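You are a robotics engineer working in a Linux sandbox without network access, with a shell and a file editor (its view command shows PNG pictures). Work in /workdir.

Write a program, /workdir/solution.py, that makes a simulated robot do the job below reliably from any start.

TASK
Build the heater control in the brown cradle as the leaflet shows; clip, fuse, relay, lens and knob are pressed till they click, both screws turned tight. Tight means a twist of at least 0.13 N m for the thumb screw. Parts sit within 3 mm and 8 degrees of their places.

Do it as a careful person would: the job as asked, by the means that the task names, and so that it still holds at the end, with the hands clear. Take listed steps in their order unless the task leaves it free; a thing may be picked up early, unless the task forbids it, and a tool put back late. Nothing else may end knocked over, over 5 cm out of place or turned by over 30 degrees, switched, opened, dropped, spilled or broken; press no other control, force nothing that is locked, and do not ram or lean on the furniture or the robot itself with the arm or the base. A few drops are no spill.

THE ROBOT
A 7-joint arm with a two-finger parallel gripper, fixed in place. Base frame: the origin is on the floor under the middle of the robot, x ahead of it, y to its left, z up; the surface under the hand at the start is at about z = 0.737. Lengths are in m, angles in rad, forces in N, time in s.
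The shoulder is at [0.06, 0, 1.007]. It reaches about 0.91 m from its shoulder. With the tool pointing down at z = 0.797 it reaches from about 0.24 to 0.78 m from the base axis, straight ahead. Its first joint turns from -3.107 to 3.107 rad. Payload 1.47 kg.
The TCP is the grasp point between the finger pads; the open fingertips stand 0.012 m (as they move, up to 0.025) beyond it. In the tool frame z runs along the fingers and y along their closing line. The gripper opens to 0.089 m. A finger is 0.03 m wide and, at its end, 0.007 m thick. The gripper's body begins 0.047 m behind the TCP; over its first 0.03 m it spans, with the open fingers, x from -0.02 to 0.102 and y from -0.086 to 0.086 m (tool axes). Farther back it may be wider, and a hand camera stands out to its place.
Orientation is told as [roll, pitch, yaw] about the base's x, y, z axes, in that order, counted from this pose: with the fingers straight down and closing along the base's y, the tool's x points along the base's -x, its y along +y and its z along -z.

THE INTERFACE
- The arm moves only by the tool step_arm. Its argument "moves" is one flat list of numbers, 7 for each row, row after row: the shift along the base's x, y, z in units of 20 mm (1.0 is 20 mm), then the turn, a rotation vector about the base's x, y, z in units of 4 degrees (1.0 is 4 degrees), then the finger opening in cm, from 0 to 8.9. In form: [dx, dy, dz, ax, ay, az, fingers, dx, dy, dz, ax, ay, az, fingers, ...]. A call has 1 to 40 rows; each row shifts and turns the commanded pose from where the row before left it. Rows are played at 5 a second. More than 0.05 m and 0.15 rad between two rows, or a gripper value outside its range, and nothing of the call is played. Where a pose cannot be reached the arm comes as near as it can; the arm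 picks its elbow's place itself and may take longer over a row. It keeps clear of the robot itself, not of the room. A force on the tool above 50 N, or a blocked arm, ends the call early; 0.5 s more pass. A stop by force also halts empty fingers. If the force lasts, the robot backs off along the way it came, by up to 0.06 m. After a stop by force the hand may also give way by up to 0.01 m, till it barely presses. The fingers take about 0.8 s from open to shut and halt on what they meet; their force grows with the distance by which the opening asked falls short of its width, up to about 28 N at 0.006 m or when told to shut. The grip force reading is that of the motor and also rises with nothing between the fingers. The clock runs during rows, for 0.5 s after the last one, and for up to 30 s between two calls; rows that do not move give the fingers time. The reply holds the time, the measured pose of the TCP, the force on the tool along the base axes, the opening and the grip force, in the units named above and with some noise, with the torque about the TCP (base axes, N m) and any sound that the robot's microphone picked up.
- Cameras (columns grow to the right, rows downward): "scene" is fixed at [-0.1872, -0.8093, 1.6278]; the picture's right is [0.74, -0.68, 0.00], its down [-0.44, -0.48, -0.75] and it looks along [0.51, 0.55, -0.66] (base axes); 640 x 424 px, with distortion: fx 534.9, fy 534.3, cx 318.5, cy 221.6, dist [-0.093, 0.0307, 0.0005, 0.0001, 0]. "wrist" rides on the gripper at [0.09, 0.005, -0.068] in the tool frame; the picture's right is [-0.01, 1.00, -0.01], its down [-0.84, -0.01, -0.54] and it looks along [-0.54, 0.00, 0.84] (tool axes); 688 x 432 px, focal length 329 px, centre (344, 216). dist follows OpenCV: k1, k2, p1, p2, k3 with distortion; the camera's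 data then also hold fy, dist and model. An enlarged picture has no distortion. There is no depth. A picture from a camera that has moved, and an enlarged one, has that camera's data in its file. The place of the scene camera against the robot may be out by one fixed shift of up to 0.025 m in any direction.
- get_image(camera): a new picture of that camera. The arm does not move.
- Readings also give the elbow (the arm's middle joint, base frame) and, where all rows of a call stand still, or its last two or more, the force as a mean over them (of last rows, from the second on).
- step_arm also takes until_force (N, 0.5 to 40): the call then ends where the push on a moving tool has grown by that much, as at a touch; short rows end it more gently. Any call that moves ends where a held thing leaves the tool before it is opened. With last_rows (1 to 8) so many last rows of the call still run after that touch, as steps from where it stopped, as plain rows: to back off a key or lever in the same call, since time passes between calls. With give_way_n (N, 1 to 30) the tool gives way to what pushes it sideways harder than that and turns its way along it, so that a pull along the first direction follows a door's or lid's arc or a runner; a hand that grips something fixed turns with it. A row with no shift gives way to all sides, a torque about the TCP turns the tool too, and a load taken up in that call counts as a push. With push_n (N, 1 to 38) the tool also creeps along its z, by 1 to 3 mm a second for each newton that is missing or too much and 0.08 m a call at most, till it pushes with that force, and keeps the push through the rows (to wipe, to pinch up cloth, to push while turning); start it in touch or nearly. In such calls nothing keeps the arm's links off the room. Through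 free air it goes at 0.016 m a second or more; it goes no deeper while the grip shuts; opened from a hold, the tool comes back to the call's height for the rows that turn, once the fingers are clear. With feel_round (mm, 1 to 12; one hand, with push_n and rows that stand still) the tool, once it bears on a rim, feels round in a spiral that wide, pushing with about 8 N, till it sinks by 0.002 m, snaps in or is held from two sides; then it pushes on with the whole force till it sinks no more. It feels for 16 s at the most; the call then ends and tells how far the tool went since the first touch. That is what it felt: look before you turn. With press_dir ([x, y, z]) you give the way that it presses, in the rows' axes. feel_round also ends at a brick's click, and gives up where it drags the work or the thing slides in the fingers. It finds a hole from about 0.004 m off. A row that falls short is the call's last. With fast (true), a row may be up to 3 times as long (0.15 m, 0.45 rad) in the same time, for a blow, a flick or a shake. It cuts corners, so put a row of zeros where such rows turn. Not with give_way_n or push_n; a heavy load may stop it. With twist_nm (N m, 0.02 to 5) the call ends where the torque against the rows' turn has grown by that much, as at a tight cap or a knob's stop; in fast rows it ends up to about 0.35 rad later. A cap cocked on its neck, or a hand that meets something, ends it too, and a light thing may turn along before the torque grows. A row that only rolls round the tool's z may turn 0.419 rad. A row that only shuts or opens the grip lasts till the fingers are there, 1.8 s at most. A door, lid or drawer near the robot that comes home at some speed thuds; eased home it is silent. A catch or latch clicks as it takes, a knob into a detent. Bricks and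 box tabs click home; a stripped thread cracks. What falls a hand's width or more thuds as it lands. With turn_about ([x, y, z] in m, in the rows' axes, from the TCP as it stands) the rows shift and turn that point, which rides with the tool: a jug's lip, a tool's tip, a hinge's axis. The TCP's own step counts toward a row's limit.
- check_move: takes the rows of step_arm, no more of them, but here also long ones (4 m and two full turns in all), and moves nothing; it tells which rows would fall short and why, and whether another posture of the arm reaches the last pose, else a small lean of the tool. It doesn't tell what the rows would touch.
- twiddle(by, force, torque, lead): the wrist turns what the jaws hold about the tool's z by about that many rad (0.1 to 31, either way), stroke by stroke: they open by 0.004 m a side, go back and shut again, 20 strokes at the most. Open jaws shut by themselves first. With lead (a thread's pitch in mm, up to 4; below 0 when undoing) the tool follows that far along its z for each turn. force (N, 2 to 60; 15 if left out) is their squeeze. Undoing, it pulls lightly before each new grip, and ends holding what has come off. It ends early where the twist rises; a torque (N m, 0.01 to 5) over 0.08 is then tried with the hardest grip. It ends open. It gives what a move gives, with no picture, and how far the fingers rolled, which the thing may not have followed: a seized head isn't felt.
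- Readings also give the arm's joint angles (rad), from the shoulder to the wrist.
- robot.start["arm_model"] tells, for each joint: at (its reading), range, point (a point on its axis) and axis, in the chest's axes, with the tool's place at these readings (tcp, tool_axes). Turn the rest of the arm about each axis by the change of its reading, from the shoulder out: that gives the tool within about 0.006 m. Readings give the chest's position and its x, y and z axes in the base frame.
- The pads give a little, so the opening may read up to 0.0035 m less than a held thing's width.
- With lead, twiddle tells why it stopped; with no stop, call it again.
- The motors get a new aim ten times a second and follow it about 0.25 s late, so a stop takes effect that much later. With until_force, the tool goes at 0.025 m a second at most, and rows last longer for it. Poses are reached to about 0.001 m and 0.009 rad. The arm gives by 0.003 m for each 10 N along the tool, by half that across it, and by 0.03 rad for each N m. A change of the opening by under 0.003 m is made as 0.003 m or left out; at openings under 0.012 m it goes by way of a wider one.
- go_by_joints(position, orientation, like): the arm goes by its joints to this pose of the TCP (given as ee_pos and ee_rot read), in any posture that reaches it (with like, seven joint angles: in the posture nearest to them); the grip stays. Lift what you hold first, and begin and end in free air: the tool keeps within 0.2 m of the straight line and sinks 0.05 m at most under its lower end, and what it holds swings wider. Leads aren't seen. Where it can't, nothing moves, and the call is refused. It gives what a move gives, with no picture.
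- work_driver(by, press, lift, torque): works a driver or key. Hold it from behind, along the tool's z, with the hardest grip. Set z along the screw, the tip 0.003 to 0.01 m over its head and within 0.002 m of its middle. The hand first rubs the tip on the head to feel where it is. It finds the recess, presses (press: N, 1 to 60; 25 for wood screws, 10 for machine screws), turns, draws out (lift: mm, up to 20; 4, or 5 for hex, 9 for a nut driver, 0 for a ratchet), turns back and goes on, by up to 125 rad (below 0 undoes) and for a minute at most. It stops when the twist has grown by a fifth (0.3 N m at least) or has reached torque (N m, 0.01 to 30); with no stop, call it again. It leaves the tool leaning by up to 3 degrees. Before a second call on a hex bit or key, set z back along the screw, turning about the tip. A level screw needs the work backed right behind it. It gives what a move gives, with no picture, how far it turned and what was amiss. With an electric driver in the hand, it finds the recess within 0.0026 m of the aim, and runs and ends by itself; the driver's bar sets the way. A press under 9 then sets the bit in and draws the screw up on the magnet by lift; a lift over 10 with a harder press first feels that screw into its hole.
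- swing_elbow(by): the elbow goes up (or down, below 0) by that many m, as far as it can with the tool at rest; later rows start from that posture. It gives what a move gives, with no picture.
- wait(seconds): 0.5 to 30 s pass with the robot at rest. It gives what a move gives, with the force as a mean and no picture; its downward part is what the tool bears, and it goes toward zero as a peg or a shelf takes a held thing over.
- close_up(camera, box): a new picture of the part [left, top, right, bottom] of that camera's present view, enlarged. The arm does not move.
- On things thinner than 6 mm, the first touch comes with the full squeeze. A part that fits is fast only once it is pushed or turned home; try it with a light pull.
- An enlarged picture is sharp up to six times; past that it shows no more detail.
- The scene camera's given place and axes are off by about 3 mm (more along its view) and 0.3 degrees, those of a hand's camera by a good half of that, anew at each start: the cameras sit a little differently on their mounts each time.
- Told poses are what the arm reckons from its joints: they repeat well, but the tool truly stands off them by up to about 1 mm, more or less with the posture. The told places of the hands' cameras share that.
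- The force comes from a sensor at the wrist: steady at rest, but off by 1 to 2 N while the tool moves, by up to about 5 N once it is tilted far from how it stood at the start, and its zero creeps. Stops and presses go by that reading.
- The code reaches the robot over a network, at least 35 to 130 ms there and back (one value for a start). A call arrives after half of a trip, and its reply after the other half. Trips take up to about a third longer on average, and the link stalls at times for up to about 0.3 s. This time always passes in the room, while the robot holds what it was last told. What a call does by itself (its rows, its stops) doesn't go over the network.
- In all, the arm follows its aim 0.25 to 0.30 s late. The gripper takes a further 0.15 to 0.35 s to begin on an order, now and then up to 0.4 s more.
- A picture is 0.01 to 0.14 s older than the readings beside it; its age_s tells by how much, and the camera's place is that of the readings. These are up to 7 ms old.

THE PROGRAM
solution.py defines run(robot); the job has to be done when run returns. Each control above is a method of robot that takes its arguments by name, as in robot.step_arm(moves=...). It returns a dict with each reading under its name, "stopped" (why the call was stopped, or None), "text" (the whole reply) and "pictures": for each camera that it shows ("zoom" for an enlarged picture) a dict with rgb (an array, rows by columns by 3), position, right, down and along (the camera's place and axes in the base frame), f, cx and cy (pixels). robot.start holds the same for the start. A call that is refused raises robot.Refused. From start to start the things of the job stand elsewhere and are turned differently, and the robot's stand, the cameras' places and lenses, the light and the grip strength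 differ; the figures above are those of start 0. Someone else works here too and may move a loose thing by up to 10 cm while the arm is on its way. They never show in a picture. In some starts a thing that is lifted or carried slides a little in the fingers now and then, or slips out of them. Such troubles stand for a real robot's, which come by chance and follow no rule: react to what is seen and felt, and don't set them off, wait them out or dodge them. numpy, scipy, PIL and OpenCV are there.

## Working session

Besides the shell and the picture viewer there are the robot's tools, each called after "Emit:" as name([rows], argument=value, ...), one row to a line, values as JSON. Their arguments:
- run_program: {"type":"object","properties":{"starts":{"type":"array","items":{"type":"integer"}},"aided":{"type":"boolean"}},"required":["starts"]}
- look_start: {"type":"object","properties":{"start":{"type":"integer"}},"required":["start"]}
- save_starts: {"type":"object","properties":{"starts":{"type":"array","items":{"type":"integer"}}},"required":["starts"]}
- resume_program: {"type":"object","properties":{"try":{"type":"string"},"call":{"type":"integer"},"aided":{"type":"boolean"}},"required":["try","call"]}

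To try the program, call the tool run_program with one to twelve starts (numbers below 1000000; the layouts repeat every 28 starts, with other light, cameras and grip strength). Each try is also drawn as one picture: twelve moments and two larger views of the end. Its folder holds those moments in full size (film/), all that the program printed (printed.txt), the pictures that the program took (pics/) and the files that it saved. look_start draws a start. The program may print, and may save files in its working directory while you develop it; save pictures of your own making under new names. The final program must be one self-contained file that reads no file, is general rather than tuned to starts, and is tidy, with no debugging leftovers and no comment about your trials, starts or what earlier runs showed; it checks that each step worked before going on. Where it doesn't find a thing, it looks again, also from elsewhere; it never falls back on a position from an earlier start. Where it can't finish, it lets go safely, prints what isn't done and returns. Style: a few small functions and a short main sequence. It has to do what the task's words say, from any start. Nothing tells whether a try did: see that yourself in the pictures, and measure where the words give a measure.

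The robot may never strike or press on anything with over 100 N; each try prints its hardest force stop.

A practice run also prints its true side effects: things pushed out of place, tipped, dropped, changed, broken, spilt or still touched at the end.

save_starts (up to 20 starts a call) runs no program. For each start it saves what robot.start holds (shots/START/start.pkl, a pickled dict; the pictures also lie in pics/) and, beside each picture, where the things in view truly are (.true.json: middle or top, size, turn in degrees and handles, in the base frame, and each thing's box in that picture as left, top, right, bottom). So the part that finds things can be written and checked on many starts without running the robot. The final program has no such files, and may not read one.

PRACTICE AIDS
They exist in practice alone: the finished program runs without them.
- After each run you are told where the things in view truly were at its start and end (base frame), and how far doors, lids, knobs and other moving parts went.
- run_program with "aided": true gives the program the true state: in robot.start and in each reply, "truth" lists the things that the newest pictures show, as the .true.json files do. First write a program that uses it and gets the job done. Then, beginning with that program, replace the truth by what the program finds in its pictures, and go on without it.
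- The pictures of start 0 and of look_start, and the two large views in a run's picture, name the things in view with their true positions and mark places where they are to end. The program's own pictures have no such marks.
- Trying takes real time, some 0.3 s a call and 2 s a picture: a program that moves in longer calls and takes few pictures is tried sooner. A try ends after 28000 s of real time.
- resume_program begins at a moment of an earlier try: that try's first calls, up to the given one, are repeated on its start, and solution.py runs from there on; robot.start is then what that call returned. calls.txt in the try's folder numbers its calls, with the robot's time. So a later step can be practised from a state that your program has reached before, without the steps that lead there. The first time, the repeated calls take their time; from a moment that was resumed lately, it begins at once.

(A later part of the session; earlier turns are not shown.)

```bash
cd /workdir/dev && cat src/a_geometry.py src/b_kit.py src/d_arm.py src/e_bench.py
```

```text
"""Builds the heater control in its cradle, step by step as the leaflet shows.

Lengths are in mm and angles in degrees; a pose is a 4 x 4 matrix. Every thing is located by
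fitting the edges of its model to pictures from the wrist camera.
"""
import contextlib
import copy
import functools
import itertools
from dataclasses import dataclass

import cv2
import numpy as np
from scipy.spatial import KDTree
from scipy.spatial.transform import Rotation

X, Y, Z = np.eye(3)


# ---------------------------------------------------------------- geometry

def shift(x=0.0, y=0.0, z=0.0):
    pose = np.eye(4)
    pose[:3, 3] = x, y, z
    return pose


def turn(vector):
    """The pose of a rotation vector in degrees."""
    pose = np.eye(4)
    pose[:3, :3] = cv2.Rodrigues(np.radians(np.asarray(vector, float)))[0]
    return pose


def scaled(factor):
    return np.diag([factor, factor, factor, 1.0])


def tipped(start, goal):
    """The least turn that takes one direction to another."""
    axis = np.cross(start, goal)
    return turn(np.degrees(np.arctan2(length(axis), start @ goal)) * (unit(axis) if length(axis) > 1e-9 else X))


def rotation_vector(pose):
    return Rotation.from_matrix(pose[:3, :3]).as_rotvec(degrees=True)


def inverse(pose):
    return np.linalg.inv(pose)


def angle(a, b):
    """How far two poses are turned against each other."""
    return np.degrees(np.arccos(np.clip((np.sum(a[:3, :3] * b[:3, :3]) - 1) / 2, -1, 1)))


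def apply(pose, points):
    return np.asarray(points) @ pose[:3, :3].T + pose[:3, 3]


def unit(vectors):
    return vectors / (np.linalg.norm(vectors, axis=-1, keepdims=True) + 1e-12)


def length(vectors):
    return np.linalg.norm(vectors, axis=-1)


def dot(a, b):
    return (a * b).sum(-1)


def heading(vector):
    return np.degrees(np.arctan2(vector[1], vector[0]))


def wrap(degrees):
    return (degrees + 180) % 360 - 180


def nudged(pose, step, pivot):
    """The pose shifted by step[:3] and turned by step[3:6], both in the frame `pivot`."""
    return pivot @ shift(*step[:3]) @ turn(step[3:6]) @ inverse(pivot) @ pose


def spaced(low, high, pitch):
    count = max(1, int((high - low) / pitch + 0.51))
    return low + (np.arange(count) + 0.5) * (high - low) / count


def grid(*axes):
    return np.stack(np.meshgrid(*axes, indexing="ij"), -1)


# ---------------------------------------------------------------- shapes

@dataclass
class Solid:
    """A convex body less its holes. A row of `edges` holds a point, the tangent, the normals
    of the two faces that meet there, and the radius by which the edge is rounded."""
    planes: np.ndarray
    corners: np.ndarray
    edges: np.ndarray
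    colour: str = None
    holes: tuple = ()

    def moved(self, pose):
        planes = self.planes @ inverse(pose)
        turned = [self.edges[:, i:i + 3] @ pose[:3, :3].T for i in (3, 6, 9)]
        edges = np.column_stack([apply(pose, self.edges[:, :3]), *map(unit, turned),
                                 self.edges[:, 12] * length(pose[:3, 0])])
        return Solid(planes / length(planes[:, :3])[:, None], apply(pose, self.corners), edges,
                     self.colour, tuple(hole.moved(pose) for hole in self.holes))

    def contains(self, points):
        inside = (points @ self.planes[:, :3].T + self.planes[:, 3]).max(1) < 0
        for hole in self.holes:
            inside &= ~hole.contains(points)
        return inside

    def span(self, eye, rays):
        """Where the rays from `eye` enter and leave the body, in lengths of each ray."""
        slope = self.planes[:, :3] @ rays.T + 1e-12
        cut = -(self.planes[:, :3] @ eye + self.planes[:, 3])[:, None] / slope
        enter = np.where(slope < 0, cut, 0).max(0)
        leave = np.where(slope > 0, cut, np.inf).min(0)
        for hole in self.holes:
            start, end = hole.span(eye, rays)
            enter = np.where((start <= enter) & (enter < end), end, enter)
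        return enter, leave


def box(width, depth, z, colour=None, at=(0, 0), rounding=0.0, holes=()):
    middle = np.array([*at, (z[0] + z[1]) / 2])
    half = np.array([width, depth, z[1] - z[0]]) / 2
    normals = np.vstack([np.eye(3), -np.eye(3)])
    edges = []
    for along, a, b in ((X, Y, Z), (Y, Z, X), (Z, X, Y)):
        reach = half @ along - rounding
        for u, v in itertools.product((a, -a), (b, -b)):
            edges += [[*(middle + (u + v) * (half - rounding) + t * along), *along, *u, *v, rounding]
                      for t in spaced(-reach, reach, 0.8 + reach / 50)]
    corners = middle + half * np.array(list(itertools.product((-1, 1), repeat=3)))
    planes = np.column_stack([normals, -normals @ middle - np.tile(half, 2)])
    return Solid(planes, corners, np.array(edges), colour, tuple(holes))


def rod(diameter, z, colour=None, at=(0, 0), tip=None, holes=()):
    """An upright cylinder, or a cone whose upper end has the diameter `tip`."""
    radii = diameter / 2, (tip or diameter) / 2
    angles = spaced(0, 2 * np.pi, np.pi / (8 if diameter < 10 else 16))
    out = np.column_stack([np.cos(angles), np.sin(angles), 0 * angles])
    normals = unit(out * (z[1] - z[0]) + Z * (radii[0] - radii[1]))
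    rims = [[*at, height] + radius * out for height, radius in zip(z, radii)]
    edges = [[*point, *np.cross(Z, outward), *normal, *cap, 0]
             for rim, cap in zip(rims, (-Z, Z)) for point, outward, normal in zip(rim, out, normals)]
    if tip is None and colour:
        edges += [[*at, height, *way, *np.zeros(6), radii[0]]
                  for height in spaced(*z, 1.0) for way in (Z, -Z)]
    sides = np.column_stack([normals, -dot(normals, rims[0])])
    planes = np.vstack([sides, [*-Z, z[0]], [*Z, -z[1]]])
    return Solid(planes, np.vstack(rims), np.array(edges), colour, tuple(holes))


class Shape:
    """A union of solids."""

    def __init__(self, solids, scale=1.0):
        self.solids = [solid.moved(scaled(scale)) for solid in solids]
        self.corners = np.vstack([solid.corners for solid in self.solids])
        self.low, self.high = self.corners.min(0), self.corners.max(0)
        self.middle = (self.low + self.high) / 2
        self.radius = length(self.corners - self.middle).max()
        edges = np.vstack([body.edges for solid in self.solids for body in (solid, *solid.holes)])
        self.edges = edges[self.creased(edges)]

    def contains(self, points):
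        return np.any([solid.contains(points) for solid in self.solids], axis=0)

    def lying(self, pose):
        """The pose's orientation, with the shape's middle over the origin and its lowest point at zero."""
        return shift(*-apply(pose, self.middle)[:2], -apply(pose, self.corners)[:, 2].min()) @ pose

    def hull(self, margin):
        """Points on its edges, and the same points spread outward by a margin in x and y."""
        points = self.edges[:, :3] + (self.edges[:, 6:9] + self.edges[:, 9:12]) * self.edges[:, 12:]
        growth = 2 * margin / (self.high - self.low) * (1, 1, 0)
        return np.vstack([points + share * growth * (points - self.middle) for share in (0.3, 1)])

    def room(self, margin):
        """Points on the faces of the box round it, with a margin in x and y."""
        low, high = self.low - margin * (X + Y), self.high + margin * (X + Y)
        points = grid(*(np.linspace(a, b, int((b - a) / 2) + 2) for a, b in zip(low, high)))
        return points[((points == low) | (points == high)).any(-1)]

    def creased(self, edges):
        """Which edges of the single solids are edges of the union too."""
        a, b = edges[:, 6:9], edges[:, 9:12]
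        corner = edges[:, :3] + (a + b) * edges[:, 12:]
        quadrants = sum(self.contains(corner + 0.1 * (i * a + j * b))
                        for i, j in itertools.product((-1, 1), repeat=2))
        return (quadrants % 2 == 1) | (length(a) == 0) | (np.abs(dot(a, b)) > 0.01)

    def depths(self, eye, rays):
        """For each solid and ray, how many ray lengths from `eye` they meet."""
        spans = [solid.span(eye, rays) for solid in self.solids]
        return np.array([np.where(enter < leave, enter, np.inf) for enter, leave in spans])

    def hides(self, eye, points, slack=0.5):
        rays = points - eye
        return (1 - self.depths(eye, rays).min(0)) * length(rays) > slack

    def contour(self, eye):
        """Points, tangents and weights of the edges that show from `eye`."""
        point, tangent, a, b = (self.edges[:, i:i + 3] for i in (0, 3, 6, 9))
        radius, sight = self.edges[:, 12:], unit(eye - point)
        flank = length(a) == 0
        outline = flank | ((dot(a, sight) > 0) != (dot(b, sight) > 0))
        aside = unit(np.cross(tangent, sight))
        aside *= np.where(dot(aside, a + b) < 0, -1, 1)[:, None]
        point = point + radius * np.where(outline[:, None], aside, unit(a + b))
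        shown = ~self.hides(eye, point + aside * radius * np.where(flank, 0.03, 0.45 * outline)[:, None],
                            0.5 + radius[:, 0] * ~outline)
        weight = np.where(outline | (radius[:, 0] == 0), 1.0, 0.3)
        return point[shown], tangent[shown], weight[shown]


# ---------------------------------------------------------------- the kit, at its nominal size

def pocket(width, depth, top, at):
    return box(width + 4, depth + 4, (4, top), "grey", at, holes=[box(width, depth, (4, top + 0.01), at=at)])


def socket(outer, inner, top, at):
    return rod(outer, (4, top), "grey", at, holes=[rod(inner, (4, top + 0.01), at=at)])


def capped(diameter, z, colour, tip, at=(0, 0)):
    """A cylinder from z[0] to z[1] that tapers from there to z[2]."""
    return [rod(diameter, z[:2], colour, at), rod(diameter, z[1:], colour, at, tip)]


POSTS = (-72, 18), (72, -18)
RACK_PLACES = {"lamp": [(-69, 24, 8)], "plunger": [(-23, 24, 8)], "screw": [(23, 24, 8), (69, 24, 8)],
               "terminal": [(x, -24, 11.4) for x in (-69, -23, 23)], "lens": [(69, -24, 14.5)]}

CRADLE = [box(231.7, 84, (0, 12), "brown", holes=[box(191, 59.1, (6, 12.01))]),
          rod(14, (12, 12.12), "white", (-106.8, -9)),
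          *[rod(7, (12, 13), "steel", (x, y), 4) for x in (-107, 107) for y in (-32, 32)]]
RACK = [box(184, 88, (0, 17), "slate",
            holes=[*[rod(d, (8, 17.01), at=(x, y)) for d, x, y in
                     ((9, -69, 24), (9.7, -23, 24), (5, 23, 24), (5, 69, 24), (9.8, 69, -24))],
                   *[box(9.2, 9.2, (11.4, 17.01), at=(x, -24)) for x in (-69, -23, 23)]]),
        *[rod(7, (17, 18), "steel", (x, 0), 4) for x in (-84, 84)]]
LEAFLET = [box(400, 1, (0, 280)).moved(turn(-28 * X)), box(400, 170, (0, 2), at=(0, 85))]
CHASSIS = [box(190, 58, (0, 13), "grey", holes=[box(190.02, 11.2, (8, 13.01)), box(184, 52, (4, 13.01))]),
           pocket(19, 43, 9, (-53, 0)), pocket(11, 33, 9, (-28, 0)), pocket(10, 31, 9, (-6, 0)),
           pocket(19, 25, 9, (17, -9)), pocket(19, 9, 9, (17, 16)),
           pocket(11, 17, 8, (-86, 0)), pocket(11, 17, 8, (86, 0)),
           socket(13.2, 8.8, 16, (-72, -16)), socket(13.2, 8.8, 10, (71, 15)),
           *[socket(9.2, 4.3, 36.6, at) for at in POSTS], *capped(4.9, (4, 9, 10), "grey", 3, (46, 0)),
           *[box(5, 5, (4, 19), "grey", (x, y), 0.8) for x in (-89.45, 89.45) for y in (-23.45, 23.45)]]
COVER = [box(190, 58, (0, 27), "cream",
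             holes=[*[rod(d, (23.99, 27.01), at=at) for d, at in
                      ((5.5, POSTS[0]), (5.5, POSTS[1]), (10.4, (-72, -16)), (8, (46, 0)), (8.9, (71, 15)))],
                    box(190.02, 11, (-0.01, 5.6)), box(184, 52, (-0.01, 24))])]


@dataclass
class Kind:
    solids: list
    hold: tuple             # width, depth, bottom and top of the piece that the jaws take
    jaws: tuple             # the axes along which the jaws may close to fit it; none if it is round
    ups: tuple              # which of its directions can point up when it lies loose
    alike: int = 1          # how many turns about its z count as the same
    marks: tuple = ()       # faces of a plain box that show print or works
    clicks: bool = False


KINDS = {
    "rack": Kind(RACK, (), (), (Z,)),
    "chassis": Kind(CHASSIS, (110, 58, 0, 13), (Y,), (Z,)),
    "block": Kind([box(18, 42, (0, 13), "ivory", rounding=0.3,
                       holes=[box(9, 9, (6, 13.01), at=(0, y)) for y in (-14, 0, 14)])],
                  (18, 42, 0, 13), (X, Y), (Z, X, Y, -Z), 2),
    "terminal": Kind([box(8, 8, (0, 17), "brass", rounding=0.3), *capped(7.2, (17, 20, 21), "steel", 5.9)],
                     (8, 8, 0, 17), (X, Y), (Z, X, -Z), 4),
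    "cut-out": Kind([box(8.9, 30, (0, 18), "iron")], (9, 30, 0, 18), (X, Y), (Z, X, Y), marks=(-X, -Y)),
    "clip": Kind([box(13.3, 11.8, (0, 14.7), "copper", holes=[box(9.9, 11.82, (-0.01, 13))])],
                 (13.3, 11.8, 0, 14.7), (X,), (Y, Z, X, -Z), 2, clicks=True),
    "capacitor": Kind([box(18, 8, (0, 19), "yellow", rounding=1)], (18, 8, 0, 19), (X, Y), (Z, Y, X), 2),
    "relay": Kind([box(18, 24, (0, 24), "blue", rounding=1)], (18, 24, 0, 24), (X, Y), (X, Z), 2, (Z,), True),
    "fuse": Kind([box(10, 32, (0, 21), "red", rounding=1)], (10, 32, 0, 21), (X, Y), (X, Z, Y), 2, (Z,), True),
    "grommet": Kind([box(10, 16, (0, 18), "black", rounding=1.2),
                     rod(9, (5, 16), "black").moved(shift(z=9) @ turn(90 * Y))],
                    (10, 16, 0, 18), (Y,), (Z, Y, X)),
    "plunger": Kind(capped(8.3, (0, 38.7, 42), "green", 5.2), (8.3, 8.3, 16, 38.5), (), (Z, X), 18),
    "spindle": Kind([rod(26, (0, 7.5), "white"), rod(18, (7.5, 10), "white"),
                     *capped(6, (10, 50.8, 52.4), "white", 4)], (6, 6, 18, 50), (), (Z, unit(X - 0.23 * Z)), 18),
    "lamp": Kind([rod(8, (0, 9.7), "black"), *capped(7.3, (9.7, 20.6, 23.9), "amber", 5)],
                 (7.3, 7.3, 10, 21), (), (Z, X), 18),
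    "cover": Kind(COVER, (130, 58, 0, 27), (Y,), (Z,)),
    "screw": Kind([rod(3.8, (0, 10.3), "steel"), rod(10, (10.3, 15.3), "steel"), rod(17.9, (15.3, 25.4), "steel")],
                  (18, 18, 15.5, 25.4), (), (X, -Z), 18),
    "knob": Kind([rod(27.9, (0, 13.2), "black"), *capped(26.4, (13.2, 16.4, 18), "black", 23),
                  box(1.6, 9.4, (18, 18.12), "white", (0, 6.4))], (27.6, 27.6, 0, 16), (), (Z, X, -Z), clicks=True),
    "lens": Kind([rod(8, (0, 2.5), "orange"), *capped(13, (2.5, 10.6, 13.2), "orange", 10)],
                 (13, 13, 2.6, 10.6), (), (Z, X, -Z), 18, clicks=True),
}

# The least and the most of red over green, green over blue, and lightness over the ground's, as logarithms.
COLOURS = {
    "black": ((-0.3, -0.2, -3), (0.2, 0.3, -0.05)), "slate": ((-0.2, -0.25, -0.9), (0.12, 0.12, 0.2)),
    "iron": ((-0.3, -0.2, -0.8), (0.2, 0.3, 0.6)), "grey": ((-0.2, -0.22, -0.6), (0.14, 0.14, 0.9)),
    "cream": ((-0.12, -0.02, -0.1), (0.18, 0.4, 3)), "blue": ((-1.2, -1.2, -3), (0.02, -0.13, 3)),
    "red": ((0.45, -0.3, -3), (2, 0.35, 3)), "orange": ((0.2, 0.35, -0.7), (1, 2, 3)),
    "amber": ((0.08, 0.2, -0.7), (0.7, 1.1, 3)), "copper": ((-0.15, 0.1, -3), (0.8, 0.8, 0.8)),
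    "brass": ((-0.35, 0.18, -3), (0.65, 1, 0.9)), "yellow": ((-0.14, 0.35, -0.4), (0.35, 2, 3)),
< truncated lines 320-405 >
... self.call("get_image", camera="wrist")["pictures"]["wrist"]
        self.lens = View(picture, inverse(self.pose) @ camera_pose(picture))
        self.correction = np.eye(4)

    def note(self, reply):
        self.pose = shift(*(1000 * np.asarray(reply["ee_pos"])))
        self.pose[:3, :3] = Rotation.from_euler("xyz", reply["ee_rot"]).as_matrix() @ DOWN[:3, :3]
        self.force, self.elbow = np.array(reply["ft_force"]), 1000 * np.array(reply["elbow"])
        self.joints = np.array(reply["joint angles"])  #DEV
        self.width = float(np.clip(1000 * reply["grip_width"], 0, 89))

    def call(self, name, **arguments):
        try:
            reply = getattr(self.robot, name)(**arguments)
        except self.robot.Refused as refusal:
            raise Trouble(f"{name} was refused: {refusal}") from refusal
        if "ee_pos" in reply:
            self.note(reply)
        self.clicked |= "click" in reply["text"] or "snap" in reply["text"]
        return reply

    def rows(self, poses):
        return [float(value) for a, b in zip([self.aim, *poses], poses)
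                for value in (*((b - a)[:3, 3] / 20), *(rotation_vector(b @ inverse(a)) / 4), self.opening / 10)]

    def follow(self, poses, **options):
        """Plays the poses as rows; returns why the arm stopped short, or None."""
        for first in range(0, len(poses), 40):
            batch = poses[first:first + 40]
            reply = self.call("step_arm", moves=self.rows(batch), **options)
            stopped = reply["stopped"] or ("out of reach" if "out of reach" in reply["text"] else None)
            if stopped:
                self.aim = self.aim_after_stop(batch) if "row's line" in stopped else self.pose
                return stopped
            self.aim = self.aim_at_rest(batch[-1])
        return None

    def aim_at_rest(self, asked):
        """The robot's own aim is not told; while nothing pushes the tool, it lies near the tool."""
        miss = length((asked - self.pose)[:3, 3])
        return blend(asked, self.pose, np.clip(miss - 0.5, 0.4, 1)) if length(self.force) < 6 else asked

    def aim_after_stop(self, batch):
        line = [pose for a, b in zip([self.aim, *batch], batch) for pose in between(a, b, 0.25)]
        return min(line, key=lambda pose: length((pose - self.pose)[:3, 3]))

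    def move(self, goal, pace=30.0, **options):
        return self.follow(between(self.aim, goal, pace), **options)

    def rise(self, height, pace=10.0, **options):
        return self.move(shift(z=height) @ self.aim, pace, **options)

    def set_fingers(self, opening):
        self.opening = float(np.clip(opening, 0, 89))
        self.follow([self.aim] * 2)

    def raise_elbow(self):
        if abs((self.elbow - self.shoulder) @ unit(np.cross(Z, self.posture(self.pose)[0]))) > 70:
            self.call("swing_elbow", by=0.3)

    def posture(self, pose):
        """With the elbow up: the wrist's place from the shoulder, and the last two joints' angles."""
        axis = pose[:3, 2]
        behind = pose[:3, 3] - 247 * axis - self.shoulder
        forearm = unit(behind)
        for _ in range(4):
            aside = unit(forearm - (forearm @ axis) * axis)
            wrist = behind - 76 * aside
            stretch, ahead = length(wrist), unit(wrist)
            drop = np.arccos(min(1, (351 ** 2 + stretch ** 2 - 298 ** 2) / (2 * 351 * stretch))) + 0.222
            forearm = np.cos(drop) * ahead - np.sin(drop) * unit(Z - ahead[2] * ahead)
        over = unit(np.cross(forearm, axis)) @ unit(np.cross(Z, wrist)) < -0.3
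        bend = np.degrees(np.arccos(forearm @ axis)) * (-1 if over else 1)
        return wrist, bend, heading(aside @ pose[:3, :2] * (1, -1))

    def wrist_turn(self, pose):
        return self.posture(pose)[2]

    def reaches(self, pose, slack=0.0):
        wrist, bend, twist = self.posture(pose)
        return (length(wrist) < 632 + slack and length(wrist[:2]) > 130 - slack
                and 24 - slack < bend < 140 + slack and abs(twist) < 158 + slack)

    def sweep(self, start, goal):
        """Rows from one pose to another that turn the hand the way its last joint allows."""
        (facing, lean), (last_facing, last_lean) = facing_and_lean(start), facing_and_lean(goal)
        (wrist, _, twist), (last_wrist, _, last_twist) = self.posture(start), self.posture(goal)
        spin = wrap(heading(last_wrist) - heading(wrist)) - last_twist + twist
        spin += wrap(last_facing - facing - spin)
        way = goal[:3, 3] - start[:3, 3]
        count = int(max(length(way) / 35, np.hypot(spin, last_lean - lean) / 7.5)) + 1
        poses = [shift(*(start[:3, 3] + t * way)) @ hand_turn(facing + t * spin, lean + t * (last_lean - lean))
                 for t in np.arange(1, count) / count]
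        return [pose for a, b in zip([start, *poses], [*poses, goal]) for pose in between(a, b, 36)]

    def view(self, point=None, radius=None):
        """A picture from the wrist; enlarged to `radius` mm round a point if one is given."""
        if point is None:
            picture = self.call("get_image", camera="wrist")["pictures"]["wrist"]
        else:
            local, size = apply(inverse(self.pose), point), self.lens.size
            half = size / 2 * np.clip(2 * radius * self.lens.zoom(local) / size[1], 1 / 6, 0.99)
            middle = np.clip(self.lens.project(local), half + 0.01, size - half - 0.01)
            frame = [float(value) for value in (*(middle - half), *(middle + half))]
            picture = self.call("close_up", camera="wrist", box=frame)["pictures"]["zoom"]
        return View(picture, camera_pose(picture) @ self.correction,
                    [(finger_screen(round(2 * self.width) / 2), self.pose)])

    def viewpoint(self, point, facing, lean, slant, distance):
        """The pose from which the camera sees a point along a ray `slant` degrees off the vertical."""
        eye = point + distance * apply(turn(facing * Z) @ turn(-slant * Y), Z)
        return shift(*eye) @ hand_turn(facing, lean) @ shift(*-self.lens.eye)


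# ---------------------------------------------------------------- the bench and ways over it

CELL = 0.5


@dataclass(eq=False)
class Thing:
    name: str
    shape: Shape
    pose: np.ndarray
    fixed: bool = False         # a fixture, or a part that has been fitted
    read: bool = False          # it has been looked at from several sides

    @property
    def kind(self):
        return KINDS[self.name]

    @property
    def middle(self):
        return apply(self.pose, self.shape.middle)

    @property
    def corners(self):
        return apply(self.pose, self.shape.corners)

    def hits(self, eye, rays):
        """The heights at which rays from `eye` meet it."""
        back = inverse(self.pose)
        return eye[2] + rays[:, 2] * self.shape.depths(apply(back, eye), rays @ back[:3, :3].T).min(0)


@functools.lru_cache(maxsize=64)
def relief_patch(thing, pose_key):
    """The first cell that a thing covers, and its height over that and the following cells."""
    low, high = np.floor(thing.corners.min(0) / CELL), np.ceil(thing.corners.max(0) / CELL) + 1
    cells, eye = CELL * grid(np.arange(low[0], high[0]), np.arange(low[1], high[1]), low[2]), thing.middle + 1e6 * Z
    heights = [thing.hits(eye, batch - eye) for batch in np.array_split(cells.reshape(-1, 3), 1 + cells.size // 30000)]
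    return np.int32(low[:2]), np.concatenate(heights).reshape(cells.shape[:2])


class Relief:
    """A map of heights over the bench."""

    def __init__(self, level, things):
        patches = [relief_patch(thing, thing.pose.tobytes()) for thing in things]
        self.first = np.min([first for first, _ in patches], 0) - 1
        self.heights = np.full(np.max([first + patch.shape for first, patch in patches], 0) + 1 - self.first,
                               level, np.float32)
        for first, patch in patches:
            i, j = first - self.first
            window = self.heights[i:i + patch.shape[0], j:j + patch.shape[1]]
            np.maximum(window, patch, out=window)

    def under(self, points):
        cells = np.rint(points[..., :2] / CELL).astype(int) - self.first
        return self.heights.flat[np.ravel_multi_index(cells.T, self.heights.shape, mode="clip").T]

    def lift(self, points, pose):
        """By how much the points at this pose must rise to be clear of everything."""
        placed = apply(pose, points)
        return (self.under(placed) - placed[:, 2]).max()


def block_points(x, y, z, pitch):
    """Points on those faces of a piece of the hand that can face down while the jaws are level."""
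    points = grid(*(np.linspace(a, b, int((b - a) / pitch) + 2) for a, b in (x, y, z)))
    return np.vstack([face.reshape(-1, 3) for face in (points[0], points[-1], points[:, :, -1])])


@functools.lru_cache(maxsize=256)
def hand_points(closed, opened, margin, lens):
    """The room that the hand takes between two openings, with a margin round the fingers."""
    tip, outer, (x, y, z) = max(fingertip(closed), fingertip(opened)) + min(margin, 1.2), opened / 2 + margin, lens
    finger = np.vstack([block_points((-15 - margin, 15 + margin), (closed / 2 - 1.4, outer + 7), (tip - 42, tip), 2),
                        block_points((-8 - margin, 8 + margin), (outer + 7, outer + 14), (tip - 42, tip - 11), 3),
                        block_points((-18 - margin, 18 + margin), (closed / 2, outer + 34), (-50, tip - 41), 5),
                        block_points((-30, 30), (0, max(outer + 48, 60)), (-75, -40), 8),
                        block_points((-44, 44), (0, 60), (-150, -70), 12),
                        block_points((-54, 54), (0, 60), (-300, -140), 14),
                        block_points((-60, x), (0, 24), (-125, -79), 10)])
    return np.vstack([finger, finger * (1, -1, 1), block_points((x - 24, x + 40), (y - 30, y + 30), (z - 45, z + 18), 8)])


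class Bench:
    """What is known of the things on the bench; its frame is the cradle's."""
    AREA = (-497, 497), (-207, 430)

    def __init__(self, arm, frame, scale):
        self.arm, self.frame, self.scale, self.level = arm, frame, scale, frame[2, 3]
        self.shapes = {name: Shape(kind.solids, scale) for name, kind in KINDS.items()}
        self.things = [Thing("cradle", Shape(CRADLE, scale), frame, fixed=True)]
        self.held, self.grip, self.in_hand = None, None, np.eye(4)
        self.last_seen = {}

    def named(self, name):
        return [thing for thing in self.things if thing.name == name]

    def loose(self, name=None):
        return [thing for thing in self.things if not thing.fixed and name in (None, thing.name)]

    def forget(self, thing):
        self.things.remove(thing)
        self.last_seen[thing.name] = np.array([*thing.middle[:2], self.level])

    def height(self, thing):
        return thing.corners[:, 2].min() - self.level

    def seat_pose(self, seat):
        return self.frame @ shift(*(self.scale * (seat.place + 6 * Z))) @ turn(seat.yaw * Z)

    def rack_poses(self, name):
        return [rack.pose @ shift(*(self.scale * np.array(place)))
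                for rack in self.named("rack") for place in RACK_PLACES.get(name, ())]

    def relief(self, *without):
        return Relief(self.level, [thing for thing in self.things if thing not in (self.held, *without)])

    def screened(self, view, thing):
        """The view, with those other things as screens that may hide some of this one."""
        view, sight = copy.copy(view), unit(thing.middle - view.eye)
        view.screens = view.screens + [
            (other.shape, other.pose) for other in self.things if other is not thing
            and length(np.cross(apply(other.pose, other.shape.edges[:, :3]) - view.eye, sight)).min()
            < thing.shape.radius + min(other.shape.radius / 3, 30)]
        return view

    def hand(self, closed, opened, margin):
        return hand_points(round(closed, 1), round(opened, 1), margin, tuple(self.arm.lens.eye))

    def load(self):
        """The room that the hand needs on its way, with what it holds."""
        points = self.hand(0, max(self.arm.width, self.arm.opening), 6)
        return np.vstack([points, apply(self.in_hand, self.held.shape.room(5))]) if self.held else points


def arched(bench, relief, stops):
    """Rows through the stops that go straight up first, over everything, and straight down at last."""
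    load = bench.load()
    path = [stops[0], *(pose for a, b in zip(stops, stops[1:]) for pose in bench.arm.sweep(a, b))]
    needs = [max(relief.lift(load, pose) + 12 for pose in between(a, b, 8)) for a, b in zip(path[:1] + path, path)]
    heights = [pose[2, 3] + max(0, *needs[i:i + 2]) for i, pose in enumerate(path)]
    heights = np.minimum(np.maximum.accumulate(heights), np.maximum.accumulate(heights[::-1])[::-1])
    path = [shift(z=height - pose[2, 3]) @ pose for pose, height in zip(path, heights)]
    path = [stops[0], path[0], *path, path[-1], stops[-1]]
    return [pose for a, b in zip(path, path[1:]) for pose in between(a, b, 45)]


def travel(bench, goal):
    """Takes the hand to a pose, by a detour toward the robot if the straight way is barred."""
    arm, relief = bench.arm, bench.relief()

    def drawn_in(pose, radius):
        outward = (pose[:3, 3] - arm.shoulder) * (1, 1, 0)
        place = pose[:3, 3] - unit(outward) * max(0, length(outward) - radius)
        return shift(*place) @ hand_turn(facing_and_lean(pose)[0])

    ways = []
    for radius in (1000, 660, 560, 460):
        rows = arched(bench, relief, [arm.aim, drawn_in(arm.aim, radius), drawn_in(goal, radius), goal]
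                      if radius < 1000 else [arm.aim, goal])
        ways.append((sum(not arm.reaches(pose, 6) for pose in rows), len(ways), rows))
        if ways[-1][0] == 0:
            break
    stopped = arm.follow(min(ways)[2])
    if stopped:
        raise Trouble(f"the arm stopped on its way ({stopped})")
    arm.raise_elbow()


def effort(arm, goal):
    """About how many rows it takes to get to a pose."""
    return length((goal - arm.aim)[:3, 3]) / 30 + abs(arm.wrist_turn(goal) - arm.wrist_turn(arm.aim)) / 7


def vantage(bench, point, distance, slant, facings=range(0, 360, 20)):
    """The handiest pose from which the camera sees a point from about that distance and slant, or None."""
    arm, relief, load = bench.arm, bench.relief(), bench.load()
    options = [(arm.viewpoint(point, facing, lean, slant + more, distance), abs(more) / 3 + abs(lean + slant + more - 28) / 3)
               for facing in facings for more in (0, 14, -14) for lean in (28 - slant - more, 14 - slant - more)]
    for pose, _ in sorted(options, key=lambda option: option[1] + effort(arm, option[0]) / 3):
        eye = apply(pose, arm.lens.eye)
        if arm.reaches(pose, -5) and relief.lift(load, pose) < -12 \
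                and bench.named("leaflet")[0].hits(eye, (point - eye)[None])[0] < point[2]:
            return pose
    return None
```

```bash
cd /workdir/dev && sed -n 88,119p src/b_kit.py; sed -n 1,56p src/d_arm.py; cat src/g_search.py
```

```text
    "black": ((-0.3, -0.2, -3), (0.2, 0.3, -0.05)), "slate": ((-0.2, -0.25, -0.9), (0.12, 0.12, 0.2)),
    "iron": ((-0.3, -0.2, -0.8), (0.2, 0.3, 0.6)), "grey": ((-0.2, -0.22, -0.6), (0.14, 0.14, 0.9)),
    "cream": ((-0.12, -0.02, -0.1), (0.18, 0.4, 3)), "blue": ((-1.2, -1.2, -3), (0.02, -0.13, 3)),
    "red": ((0.45, -0.3, -3), (2, 0.35, 3)), "orange": ((0.2, 0.35, -0.7), (1, 2, 3)),
    "amber": ((0.08, 0.2, -0.7), (0.7, 1.1, 3)), "copper": ((-0.15, 0.1, -3), (0.8, 0.8, 0.8)),
    "brass": ((-0.35, 0.18, -3), (0.65, 1, 0.9)), "yellow": ((-0.14, 0.35, -0.4), (0.35, 2, 3)),
    "green": ((-2, 0, -3), (-0.25, 1, 3)),
    **dict.fromkeys(("steel", "white", "ivory"), ((-0.16, -0.2, -0.2), (0.18, 0.28, 3))),
}


@dataclass
class Seat:
    name: str
    place: tuple            # in the chassis's frame
    hosts: tuple = ("chassis",)
    yaw: float = 0.0


STEPS = [
    Seat("chassis", (0, 0, 0), ("cradle",)),
    Seat("block", (-53, 0, 4)),
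    *[Seat("terminal", (-53, y, 10), ("chassis", "block")) for y in (14, 0, -14)],
    Seat("cut-out", (-6, 0, 4)),
    Seat("clip", (-6, 0, 9), ("chassis", "cut-out")),
    Seat("capacitor", (17, 16, 4)), Seat("relay", (17, -9, 4)), Seat("fuse", (-28, 0, 4)),
    Seat("grommet", (-86, 0, 4), yaw=180), Seat("grommet", (86, 0, 4)),
    Seat("plunger", (-72, -16, 4)), Seat("spindle", (46, 0, 4)), Seat("lamp", (71, 15, 4)),
    Seat("cover", (0, 0, 13)),
    *[Seat("screw", (*post, 29.2), ("cover",)) for post in POSTS],
    Seat("lens", (71, 15, 37.5), ("cover",)), Seat("knob", (46, 0, 43.2), ("cover", "spindle")),
]


# ---------------------------------------------------------------- the hand and the arm

class Trouble(Exception):
    """Something did not go as planned; the step can be tried again."""


DOWN = np.diag([-1.0, 1, -1, 1])


def hand_turn(facing, lean=0.0):
    """The tool's orientation with its camera facing that way; a positive lean lifts the camera."""
    return turn(facing * Z) @ turn(lean * Y) @ DOWN


def facing_and_lean(pose):
    return heading(pose[:3, 1]) - 90, np.degrees(np.arctan2(pose[2, 0], -pose[2, 2]))


def fingertip(opening):
    """How far the fingertips stand beyond the TCP; the fingers swing on links of 55 mm."""
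    return np.sqrt(55 ** 2 - (opening / 2 - 9) ** 2) - 29.85


@functools.lru_cache(maxsize=32)
def finger_screen(opening):
    """A generous outline of the fingers, for what they hide from the camera."""
    tip = fingertip(opening)
    return Shape([box(width, outer - inner, (tip - back, tip - front), at=(0, side * (opening + inner + outer) / 2))
                  for side in (-1, 1)
                  for width, inner, outer, front, back in ((29.6, -0.1, 2, 0.6, 42), (32.4, 1.7, 7.6, -0.4, 42),
                                                           (18, 7, 15, 10, 42), (32, 2, 18, 39, 60),
                                                           (32, 2, 36, 48, 80))])


def camera_pose(picture):
    pose = shift(*(1000 * np.asarray(picture["position"])))
    axes = np.column_stack([picture["right"], picture["down"], picture["along"]])
    pose[:3, :3] = Rotation.from_matrix(axes).as_matrix()
    return pose


def blend(start, goal, share):
    return shift(*(share * (goal - start)[:3, 3])) @ start @ turn(share * rotation_vector(inverse(start) @ goal))


def between(start, goal, pace=30.0):
    """Rows along the straight way from one pose to another, at most `pace` mm apart."""
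    count = int(max(length((goal - start)[:3, 3]) / pace, angle(start, goal) / 8)) + 1
    return [blend(start, goal, row / count) for row in range(1, count + 1)]


class Arm:
    def __init__(self, robot):
        self.robot, self.clicked = robot, False


# ---------------------------------------------------------------- finding the loose parts

def ground_heights(bench, view, without=()):
    """For each pixel, how high over the bench a loose part would lie there; -1 where that is not to be seen."""
    area = apply(inverse(view.pose) @ bench.frame, grid(*(np.linspace(*span, 15) for span in bench.AREA), 0))
    heights = filled([view.pixels(area[area[..., 2] > 40])], view.size) - np.float32(1)
    for thing in sorted(set(bench.things) - set(without), key=lambda thing: thing.middle[2]):
        mask = view.silhouette(thing.shape, thing.pose)
        if mask.any():
            fringe = 6 if thing.name == "leaflet" else 1
            heights[cv2.dilate(mask, disc(1.5 + fringe * min(view.zoom(thing.middle), 8))) > 0] = -1
            if thing.fixed and thing.name in ("cradle", "rack", "chassis", "cover"):
                hits = thing.hits(view.eye, view.rays(np.argwhere(mask)[:, ::-1]))
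                heights[mask > 0] = np.round(np.maximum(hits - bench.level, -1), 1)
    for shape, pose in view.screens:
        heights[cv2.dilate(view.silhouette(shape, pose), disc(4)) > 0] = -1
    return heights


def unlikeness(tone, ground):
    """How much a tone differs from the ground's; shade and sheen count for little."""
    gap, shade = tone - ground, 1 - 20 * np.exp(-ground)
    light = dot(gap, shade) / dot(shade, shade)
    return np.max([length(gap - light[..., None] * shade) / 0.09, light / 0.45, -light / 0.9], 0)


def contrast(view, heights):
    """How much each pixel stands out from the ground round it; over 1 it shows something else."""
    tone, result = view.blurred(1.0), np.full(heights.shape, np.nan, np.float32)
    coarse = tone[2::4, 2::4]
    levels, counts = np.unique(heights[heights >= 0], return_counts=True)
    for level in levels[counts > 300]:
        region = cv2.erode(np.uint8(heights == level), disc(2 if level else 0)) > 0
        if region[2::4, 2::4].sum() > 10:
            ground = typical = np.median(tone[region], 0)
            for sigma in (16, 8, 8):
                weight = np.float32(region[2::4, 2::4] & (unlikeness(coarse, ground) < 0.8))
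                ground = typical + cv2.GaussianBlur((coarse - typical) * weight[..., None], (0, 0), sigma) \
                    / (cv2.GaussianBlur(weight, (0, 0), sigma)[..., None] + 1e-3)
            result[region] = unlikeness(tone[region], cv2.resize(ground, tuple(view.size))[region])
    return result


@dataclass
class Patch:
    """Pixels that show something unknown."""
    mask: np.ndarray
    plain: np.ndarray   # the pixels of the same picture that show bare ground
    places: list        # where it would lie on each of the levels round it
    area: float
    radius: float


def patches(bench, view):
    """The unknown things that a picture shows, largest first; small ones only if they show whole."""
    heights = ground_heights(bench, view)
    standing_out = contrast(view, heights)
    mask = cv2.morphologyEx(np.uint8(standing_out > 1), cv2.MORPH_OPEN, disc(1))
    gap = disc(2 + 2 * view.focal / (view.eye[2] - bench.level))
    count, labels = cv2.connectedComponents(cv2.morphologyEx(mask, cv2.MORPH_CLOSE, gap) & ~(standing_out < 0.6))
    border = cv2.dilate(np.pad(view.silhouette(*view.screens[0])[1:-1, 1:-1], 1, constant_values=1), disc(6))
    found = []
    for label in range(1, count):
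        inside = labels == label
        pixels = np.argwhere(inside)[:, ::-1]
        zoom = view.zoom(view.on_level(pixels.mean(0), bench.level))
        area, radius = len(pixels) / zoom ** 2, length(pixels - pixels.mean(0)).max() / zoom
        if area > (7000 if border[inside].any() else 18) and zoom > 0.6:
            around = heights[(cv2.dilate(np.uint8(inside), gap) > 0) & (standing_out >= 0)]
            levels, shares = np.unique(around, return_counts=True)
            places = [view.on_level(pixels.mean(0), bench.level + levels[i]) for i in np.argsort(-shares)[:3]]
            found.append(Patch(inside, standing_out < 0.8, places, area, radius))
    return sorted(found, key=lambda patch: -patch.area)


def outline_matches(bench, view, patch):
    """For each kind of part, way of lying and turn: how well its silhouette covers the patch, and where."""
    zoom, middle, half, play = view.zoom(patch.places[0]), view.project(patch.places[0]), 40, 18
    ratio = 24 / (zoom * max(patch.radius, 12))
    evidence = cv2.GaussianBlur(np.float32(np.where(patch.mask, 1, -1 * patch.plain)), (0, 0), 0.4 / ratio)
    window = sample(evidence, middle + grid(*[range(-half - play, half + play)] * 2)[..., ::-1] / ratio) - 0.1
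    for place, (name, shape) in itertools.product(patch.places, bench.shapes.items()):
        for up in KINDS[name].ups if 0.25 * patch.radius < shape.radius < 1.5 * patch.radius + 14 else ():
            rest = shape.lying(tipped(up, Z))
            foot = [*view.on_level(middle, place[2] + apply(rest, shape.middle)[2])[:2], place[2]]
            for yaw in range(0, 360 // (KINDS[name].alike if abs(up[2]) == 1 else 1), 4 if shape.radius > 50 else 15):
                pose = shift(*foot) @ turn(yaw * Z) @ rest
                local = inverse(view.pose) @ pose
                stencil = filled([(view.pixels(apply(local, solid.corners)) - middle) * ratio + half
                                  for solid in shape.solids], (2 * half, 2 * half))
                _, cover, _, at = cv2.minMaxLoc(cv2.matchTemplate(window, np.float32(stencil), cv2.TM_CCORR))
                way = view.on_level(middle + (np.array(at) - play) / ratio, place[2]) - place
                yield cover / (stencil.sum() + patch.area * (zoom * ratio) ** 2), Thing(name, shape, shift(*way) @ pose)


def colour_match(view, thing, ground):
    """How much of a thing shows in the colours that it should have, from 0 to 1."""
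    pixels = np.argwhere(view.silhouette(thing.shape, thing.pose))[:, ::-1]
    pixels, back = pixels[::1 + len(pixels) // 200], inverse(thing.pose)
    rays = view.rays(pixels)
    depths = thing.shape.depths(apply(back, view.eye), rays @ back[:3, :3].T)
    seen = np.isfinite(depths.min(0)) & view.sees(view.eye + rays * np.minimum(depths.min(0), 1e4)[:, None])
    solids = depths.argmin(0)[seen]
    if not len(solids):
        return 0.0
    red, green, blue = view.blurred(1.0)[pixels[seen, 1], pixels[seen, 0]].T
    shown = np.column_stack([red - green, green - blue, (red + green + blue) / 3 - ground])
    limits = np.array([COLOURS[solid.colour] for solid in thing.shape.solids])[solids]
    excess = np.maximum(limits[:, 0] - shown, shown - limits[:, 1]).max(1)
    return np.average(np.clip(1 - excess / 0.15, 0, 1), weights=np.bincount(solids)[solids] ** -0.4)


def guesses(bench, view, patch, ground):
    """The likeliest parts and poses for a patch, no two of them nearly the same."""
    chosen = [Thing(name, bench.shapes[name], pose) for name in RACK_PLACES for pose in bench.rack_poses(name)]
    chosen = [thing for thing in chosen if (view.silhouette(thing.shape, thing.pose) & patch.mask).any()]
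    matches, relief, tried = sorted(outline_matches(bench, view, patch), key=lambda match: -match[0]), bench.relief(), {}
    for cover, thing in matches:
        turns = tried.setdefault((thing.name, *thing.pose[2].round(2)), [])
        if cover > 0.5 * matches[0][0] and len(turns) < 4 and all(angle(old, thing.pose) > 25 for old in turns):
            turns.append(thing.pose)
            if abs(relief.lift(thing.shape.hull(-3), thing.pose) + 1) < 4 and colour_match(view, thing, ground) > 0.4:
                chosen.append(thing)
    return chosen


def explained(view, thing, energy):
    """The share of the edges' energy that lies on a thing's contour."""
    _, pixels, normals, _ = view.contour(thing.shape, thing.pose)
    zoom, near = view.zoom(thing.middle), np.zeros(energy.shape, np.uint8)
    along = normals @ [[0, 1], [-1, 0]] * 1.4 * zoom
    cv2.polylines(near, np.int32(4 * np.stack([pixels - along, pixels + along], 1)), False, 1, round(2 + zoom / 2), shift=2)
    return energy[near > 0].sum() / (energy.sum() + 1e-9)


def identify(bench, view, patch):
    """The part that a patch shows, or None."""
    ground = np.median(view.tone[patch.plain][::7].mean(1))
    energy = np.square(np.gradient(view.blurred(1.0), axis=(0, 1))).sum((0, 3)) ** 2
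    energy, rated = energy / (energy + 0.05 ** 4) * cv2.dilate(np.uint8(patch.mask), disc(2)), [(0.48, None)]
    for thing in guesses(bench, view, patch, ground):
        clear, rough = bench.screened(view, thing), 1.2 + thing.shape.radius / 30
        thing.pose = refine([clear], thing.shape, thing.pose, (3, 3, 0.3, 0.2, 0.2, 10), (rough, 0.7 * rough, 1, 0.6))
        outline = view.silhouette(thing.shape, thing.pose) > 0
        overlap = (outline & patch.mask).sum() / np.maximum(patch.mask, outline * (0.3 + 0.7 * patch.plain)).sum()
        edges = agreement([clear], thing.shape, thing.pose)
        usual = thing.pose[2, :3] @ thing.kind.ups[0] > 0.9
        if edges > 0.35 and overlap > 0.2:
            score = (edges + overlap + explained(clear, thing, energy)) / 3 * colour_match(clear, thing, ground)
            rated.append((score + 0.03 * usual, thing))
            thing.note = np.array([score, edges, overlap, colour_match(clear, thing, ground)])  #DEV
    log('identify', view.number, round(patch.area), *[f'{t.name} {t.pose[2, :3].round()} {t.pose[2, 3] - bench.level:.0f} {t.note}' for _, t in sorted(rated, key=lambda r: -r[0])[:2] if t])  #DEV
    return max(rated, key=lambda entry: entry[0])[1]


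def rest_on_bench(bench, thing):
    thing.pose = levelled(thing.kind, thing.pose)
    thing.pose = shift(z=-bench.height(thing)) @ thing.pose


def enter(bench, thing):
    """Lists a newly seen thing; if that makes one too many of its kind, the nearest has moved here."""
    others = bench.named(thing.name)
    thing.fixed = thing.name == "rack"
    if thing.fixed or bench.height(thing) < 3:
        rest_on_bench(bench, thing)
    if len(others) >= max(1, sum(seat.name == thing.name for seat in STEPS)):
        if not bench.loose(thing.name):
            return
        bench.forget(min(bench.loose(thing.name), key=lambda other: length(other.middle - thing.middle)))
    bench.things.append(thing)


def enter_all(bench, view):
    """Lists and returns the parts that a picture shows and that were not known."""
    known = list(bench.things)
    for patch in patches(bench, view):
        thing = identify(bench, view, patch)
        if thing:
            enter(bench, thing)
    return [thing for thing in bench.things if thing not in known]


def inspect(bench):
    """Brings the list of things up to date with what the camera sees from here."""
    wide, tried = bench.arm.view(), []
    plain = contrast(wide, ground_heights(bench, wide, bench.loose())) < 0.8
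    for thing in bench.loose():
        outline = wide.silhouette(thing.shape, thing.pose) > 0
        if wide.sees(thing.corners).all() and plain[outline].mean() > (0.75 if thing.shape.radius < 50 else 0.2):
            log('gone', thing.name, wide.number)  #DEV
            bench.forget(thing)
    for _ in range(30):
        fresh = [patch for patch in patches(bench, wide) if all(length(patch.places[0] - old) > 3 for old in tried)]
        if not fresh or len(bench.things) == len(STEPS) + 3:
            return
        tried.append(fresh[0].places[0])
        enter_all(bench, bench.arm.view(tried[-1], fresh[0].radius + 25))


def measure_rack(bench, rack):
    """Fits the rack to pictures from several sides, as its holes have to be hit."""
    views = []
    for facing in (0, 120, 240):
        pose = vantage(bench, rack.middle, 230, 14, range(facing, facing + 100, 20))
        if pose is not None:
            travel(bench, pose)
            views.append(bench.screened(bench.arm.view(rack.middle, rack.shape.radius), rack))
    poses = [refine(views, rack.shape, rack.pose @ turn(yaw * Z), (8, 8, 0.02, 0.02, 0.02, 5), (8, 6, 4, 3, 2, 1, 0.6))
             for yaw in (0, 180)]
    rack.pose, rack.read = max(poses, key=lambda pose: agreement(views, rack.shape, pose)), True
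    log('rack', views[0].number, [round(agreement(views, rack.shape, pose), 2) for pose in poses], (inverse(bench.frame) @ rack.pose)[:3, 3] / bench.scale, rotation_vector(inverse(bench.frame) @ rack.pose))  #DEV
    if agreement(views, rack.shape, rack.pose) < 0.45:
        bench.forget(rack)


def survey(bench, found, first=()):
    """Looks over the bench, again and from other places if need be, till found() holds."""
    round_trip = [(-340, 230), (-340, -40), (0, -20), (340, -40), (340, 230)]
    closer = [(x, y) for y in (150, -120) for x in np.sign(y) * np.linspace(400, -400, 5)] + [(-330, 330), (330, 330)]
    places = [(point, 230, 0) for point in first]
    places += [(apply(bench.frame, (*place, 0)), distance, slant)
               for distance, slant, tour in ((340, 0, round_trip), (260, 0, closer), (260, 30, closer)) for place in tour]
    for place in places:
        pose = None if found() else vantage(bench, *place)
        if pose is not None:
            bench.arm.opening = 20.0
            travel(bench, pose)
            inspect(bench)
            for rack in bench.named("rack"):
                if not rack.read:
                    measure_rack(bench, rack)


def box_poses(thing):
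    """All the poses in which a plain box would fill the same room."""
    size, middle = thing.shape.high - thing.shape.low, shift(*thing.shape.middle)
    turns = [turn(vector).round() for vector in Rotation.create_group("O").as_rotvec(degrees=True)]
    return [thing.pose @ middle @ other @ inverse(middle) for other in turns
            if np.allclose(np.abs(apply(other, size)), size)]


def read_pointer(view, knob):
    """Turns the knob's pose about its axis so that its white line lies on the one in the picture."""
    cells = grid(*[np.linspace(-0.8, 0.8, 161) * knob.shape.high[0]] * 2, knob.shape.high[2])[:, :, 0]
    top = sample(view.blurred(1.0).mean(2), view.project(apply(knob.pose, cells)))
    thin = cv2.morphologyEx(top, cv2.MORPH_TOPHAT, disc(11)) * (length(cells[..., :2]) < 0.8 * knob.shape.high[0])
    labels = cv2.connectedComponents(np.uint8(thin > thin.max() / 3))[1]
    line = cells[labels == 1 + np.bincount(labels.ravel(), thin.ravel(), 2)[1:].argmax(), :2]
    if len(line) < 100:
        raise Trouble("the knob's pointer is not to be seen")
    _, spread, (along, _) = np.linalg.svd(line - line.mean(0), full_matrices=False)
    outward = along @ unit(line.mean(0))
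    log(' pointer', view.number, len(line), spread, outward, wrap(heading(along * outward) - 90))  #DEV
    if spread[0] < 2.5 * spread[1] or abs(outward) < 0.9:
        raise Trouble("the knob's pointer is not to be seen")
    knob.pose = knob.pose @ turn((heading(along * outward) - 90) * Z)


def still_there(bench, view, thing):
    """Whether a part shows at or near its pose, which is then brought up to date."""
    view = bench.screened(view, thing)
    thing.pose = refine([view], thing.shape, thing.pose, (2, 2, 0.3, 1, 1, 4), (3, 2, 1.5, 1, 0.6, 0.4))
    ground = np.median(view.tone.mean(2))
    log(' there', thing.name, view.number, agreement([view], thing.shape, thing.pose), colour_match(view, thing, ground))  #DEV
    return agreement([view], thing.shape, thing.pose) + 0.2 * colour_match(view, thing, ground) > 0.55


def examine(bench, thing):
    """Looks at a loose part from near by; returns the part as it is now."""
    pose = vantage(bench, thing.middle, 170 + thing.shape.radius, 14)
    if pose is not None:
        travel(bench, pose)
    bench.forget(thing)
    view = bench.arm.view(thing.middle, thing.shape.radius + 22)
    seen = [other for other in enter_all(bench, view) if other.name == thing.name]
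    same = min(seen, key=lambda other: length(other.middle - thing.middle), default=thing)
    if not seen:
        if not still_there(bench, view, thing):
            raise Trouble(f"the {thing.name} is not where it was")
        bench.things.append(thing)
    elif thing.read and length(same.middle - thing.middle) < 10:
        same.pose = min(box_poses(same), key=lambda pose: angle(pose, thing.pose))
        same.read = angle(same.pose, thing.pose) < 25
    if same.name == "knob" and upright(same):
        read_pointer(view, same)
    return same


def busyness(view, shape, pose, normal):
    """How much the middle of one face of a box varies in the picture; 0 if that face does not show."""
    half = (shape.high - shape.low) / 2
    spans = [[way * reach] if way else np.arange(1.8 - reach, reach - 1.8, 0.3) for way, reach in zip(normal, half)]
    points = apply(pose, shape.middle + grid(*spans).squeeze())
    if unit(view.eye - points[0, 0]) @ pose[:3, :3] @ normal < 0.15:
        return 0.0
    tone = sample(view.blurred(1.0), view.project(points))
    return length(tone - cv2.GaussianBlur(tone, (0, 0), 6)).mean()


def read_marks(bench, thing):
    """Tells the faces of a plain box apart by their marks; False if the camera cannot get round it."""
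    diagonal = heading(max(thing.pose[:3, :3].T, key=lambda axis: length(axis[:2]))) + 45
    poses = [vantage(bench, thing.middle, 170, 36, diagonal + quarter + np.array([0, -12, 12]))
             for quarter in (0, 90, 180, 270)]
    pairs = [(a, b) for a, b in zip(poses, poses[2:] + poses[:2]) if a is not None and b is not None]
    if not pairs:
        return False
    views = []
    for pose in min(pairs, key=lambda pair: effort(bench.arm, pair[0])):
        travel(bench, pose)
        views.append(bench.screened(bench.arm.view(thing.middle, thing.shape.radius + 4), thing))
    thing.pose = refine(views, thing.shape, thing.pose)
    if min(agreement([view], thing.shape, thing.pose) for view in views) < 0.4:
        raise Trouble(f"the {thing.name} has moved")
    log('marks', thing.name, views[0].number, *[f'{n}: {100 * max(busyness(view, thing.shape, thing.pose, n) for view in views):.1f}' for n in (X, -X, Y, -Y, Z, -Z)])  #DEV
    thing.pose = max(box_poses(thing), key=lambda pose: sum(
        max(busyness(view, thing.shape, pose, mark) for view in views) for mark in thing.kind.marks))
    thing.read = True
    return True
```

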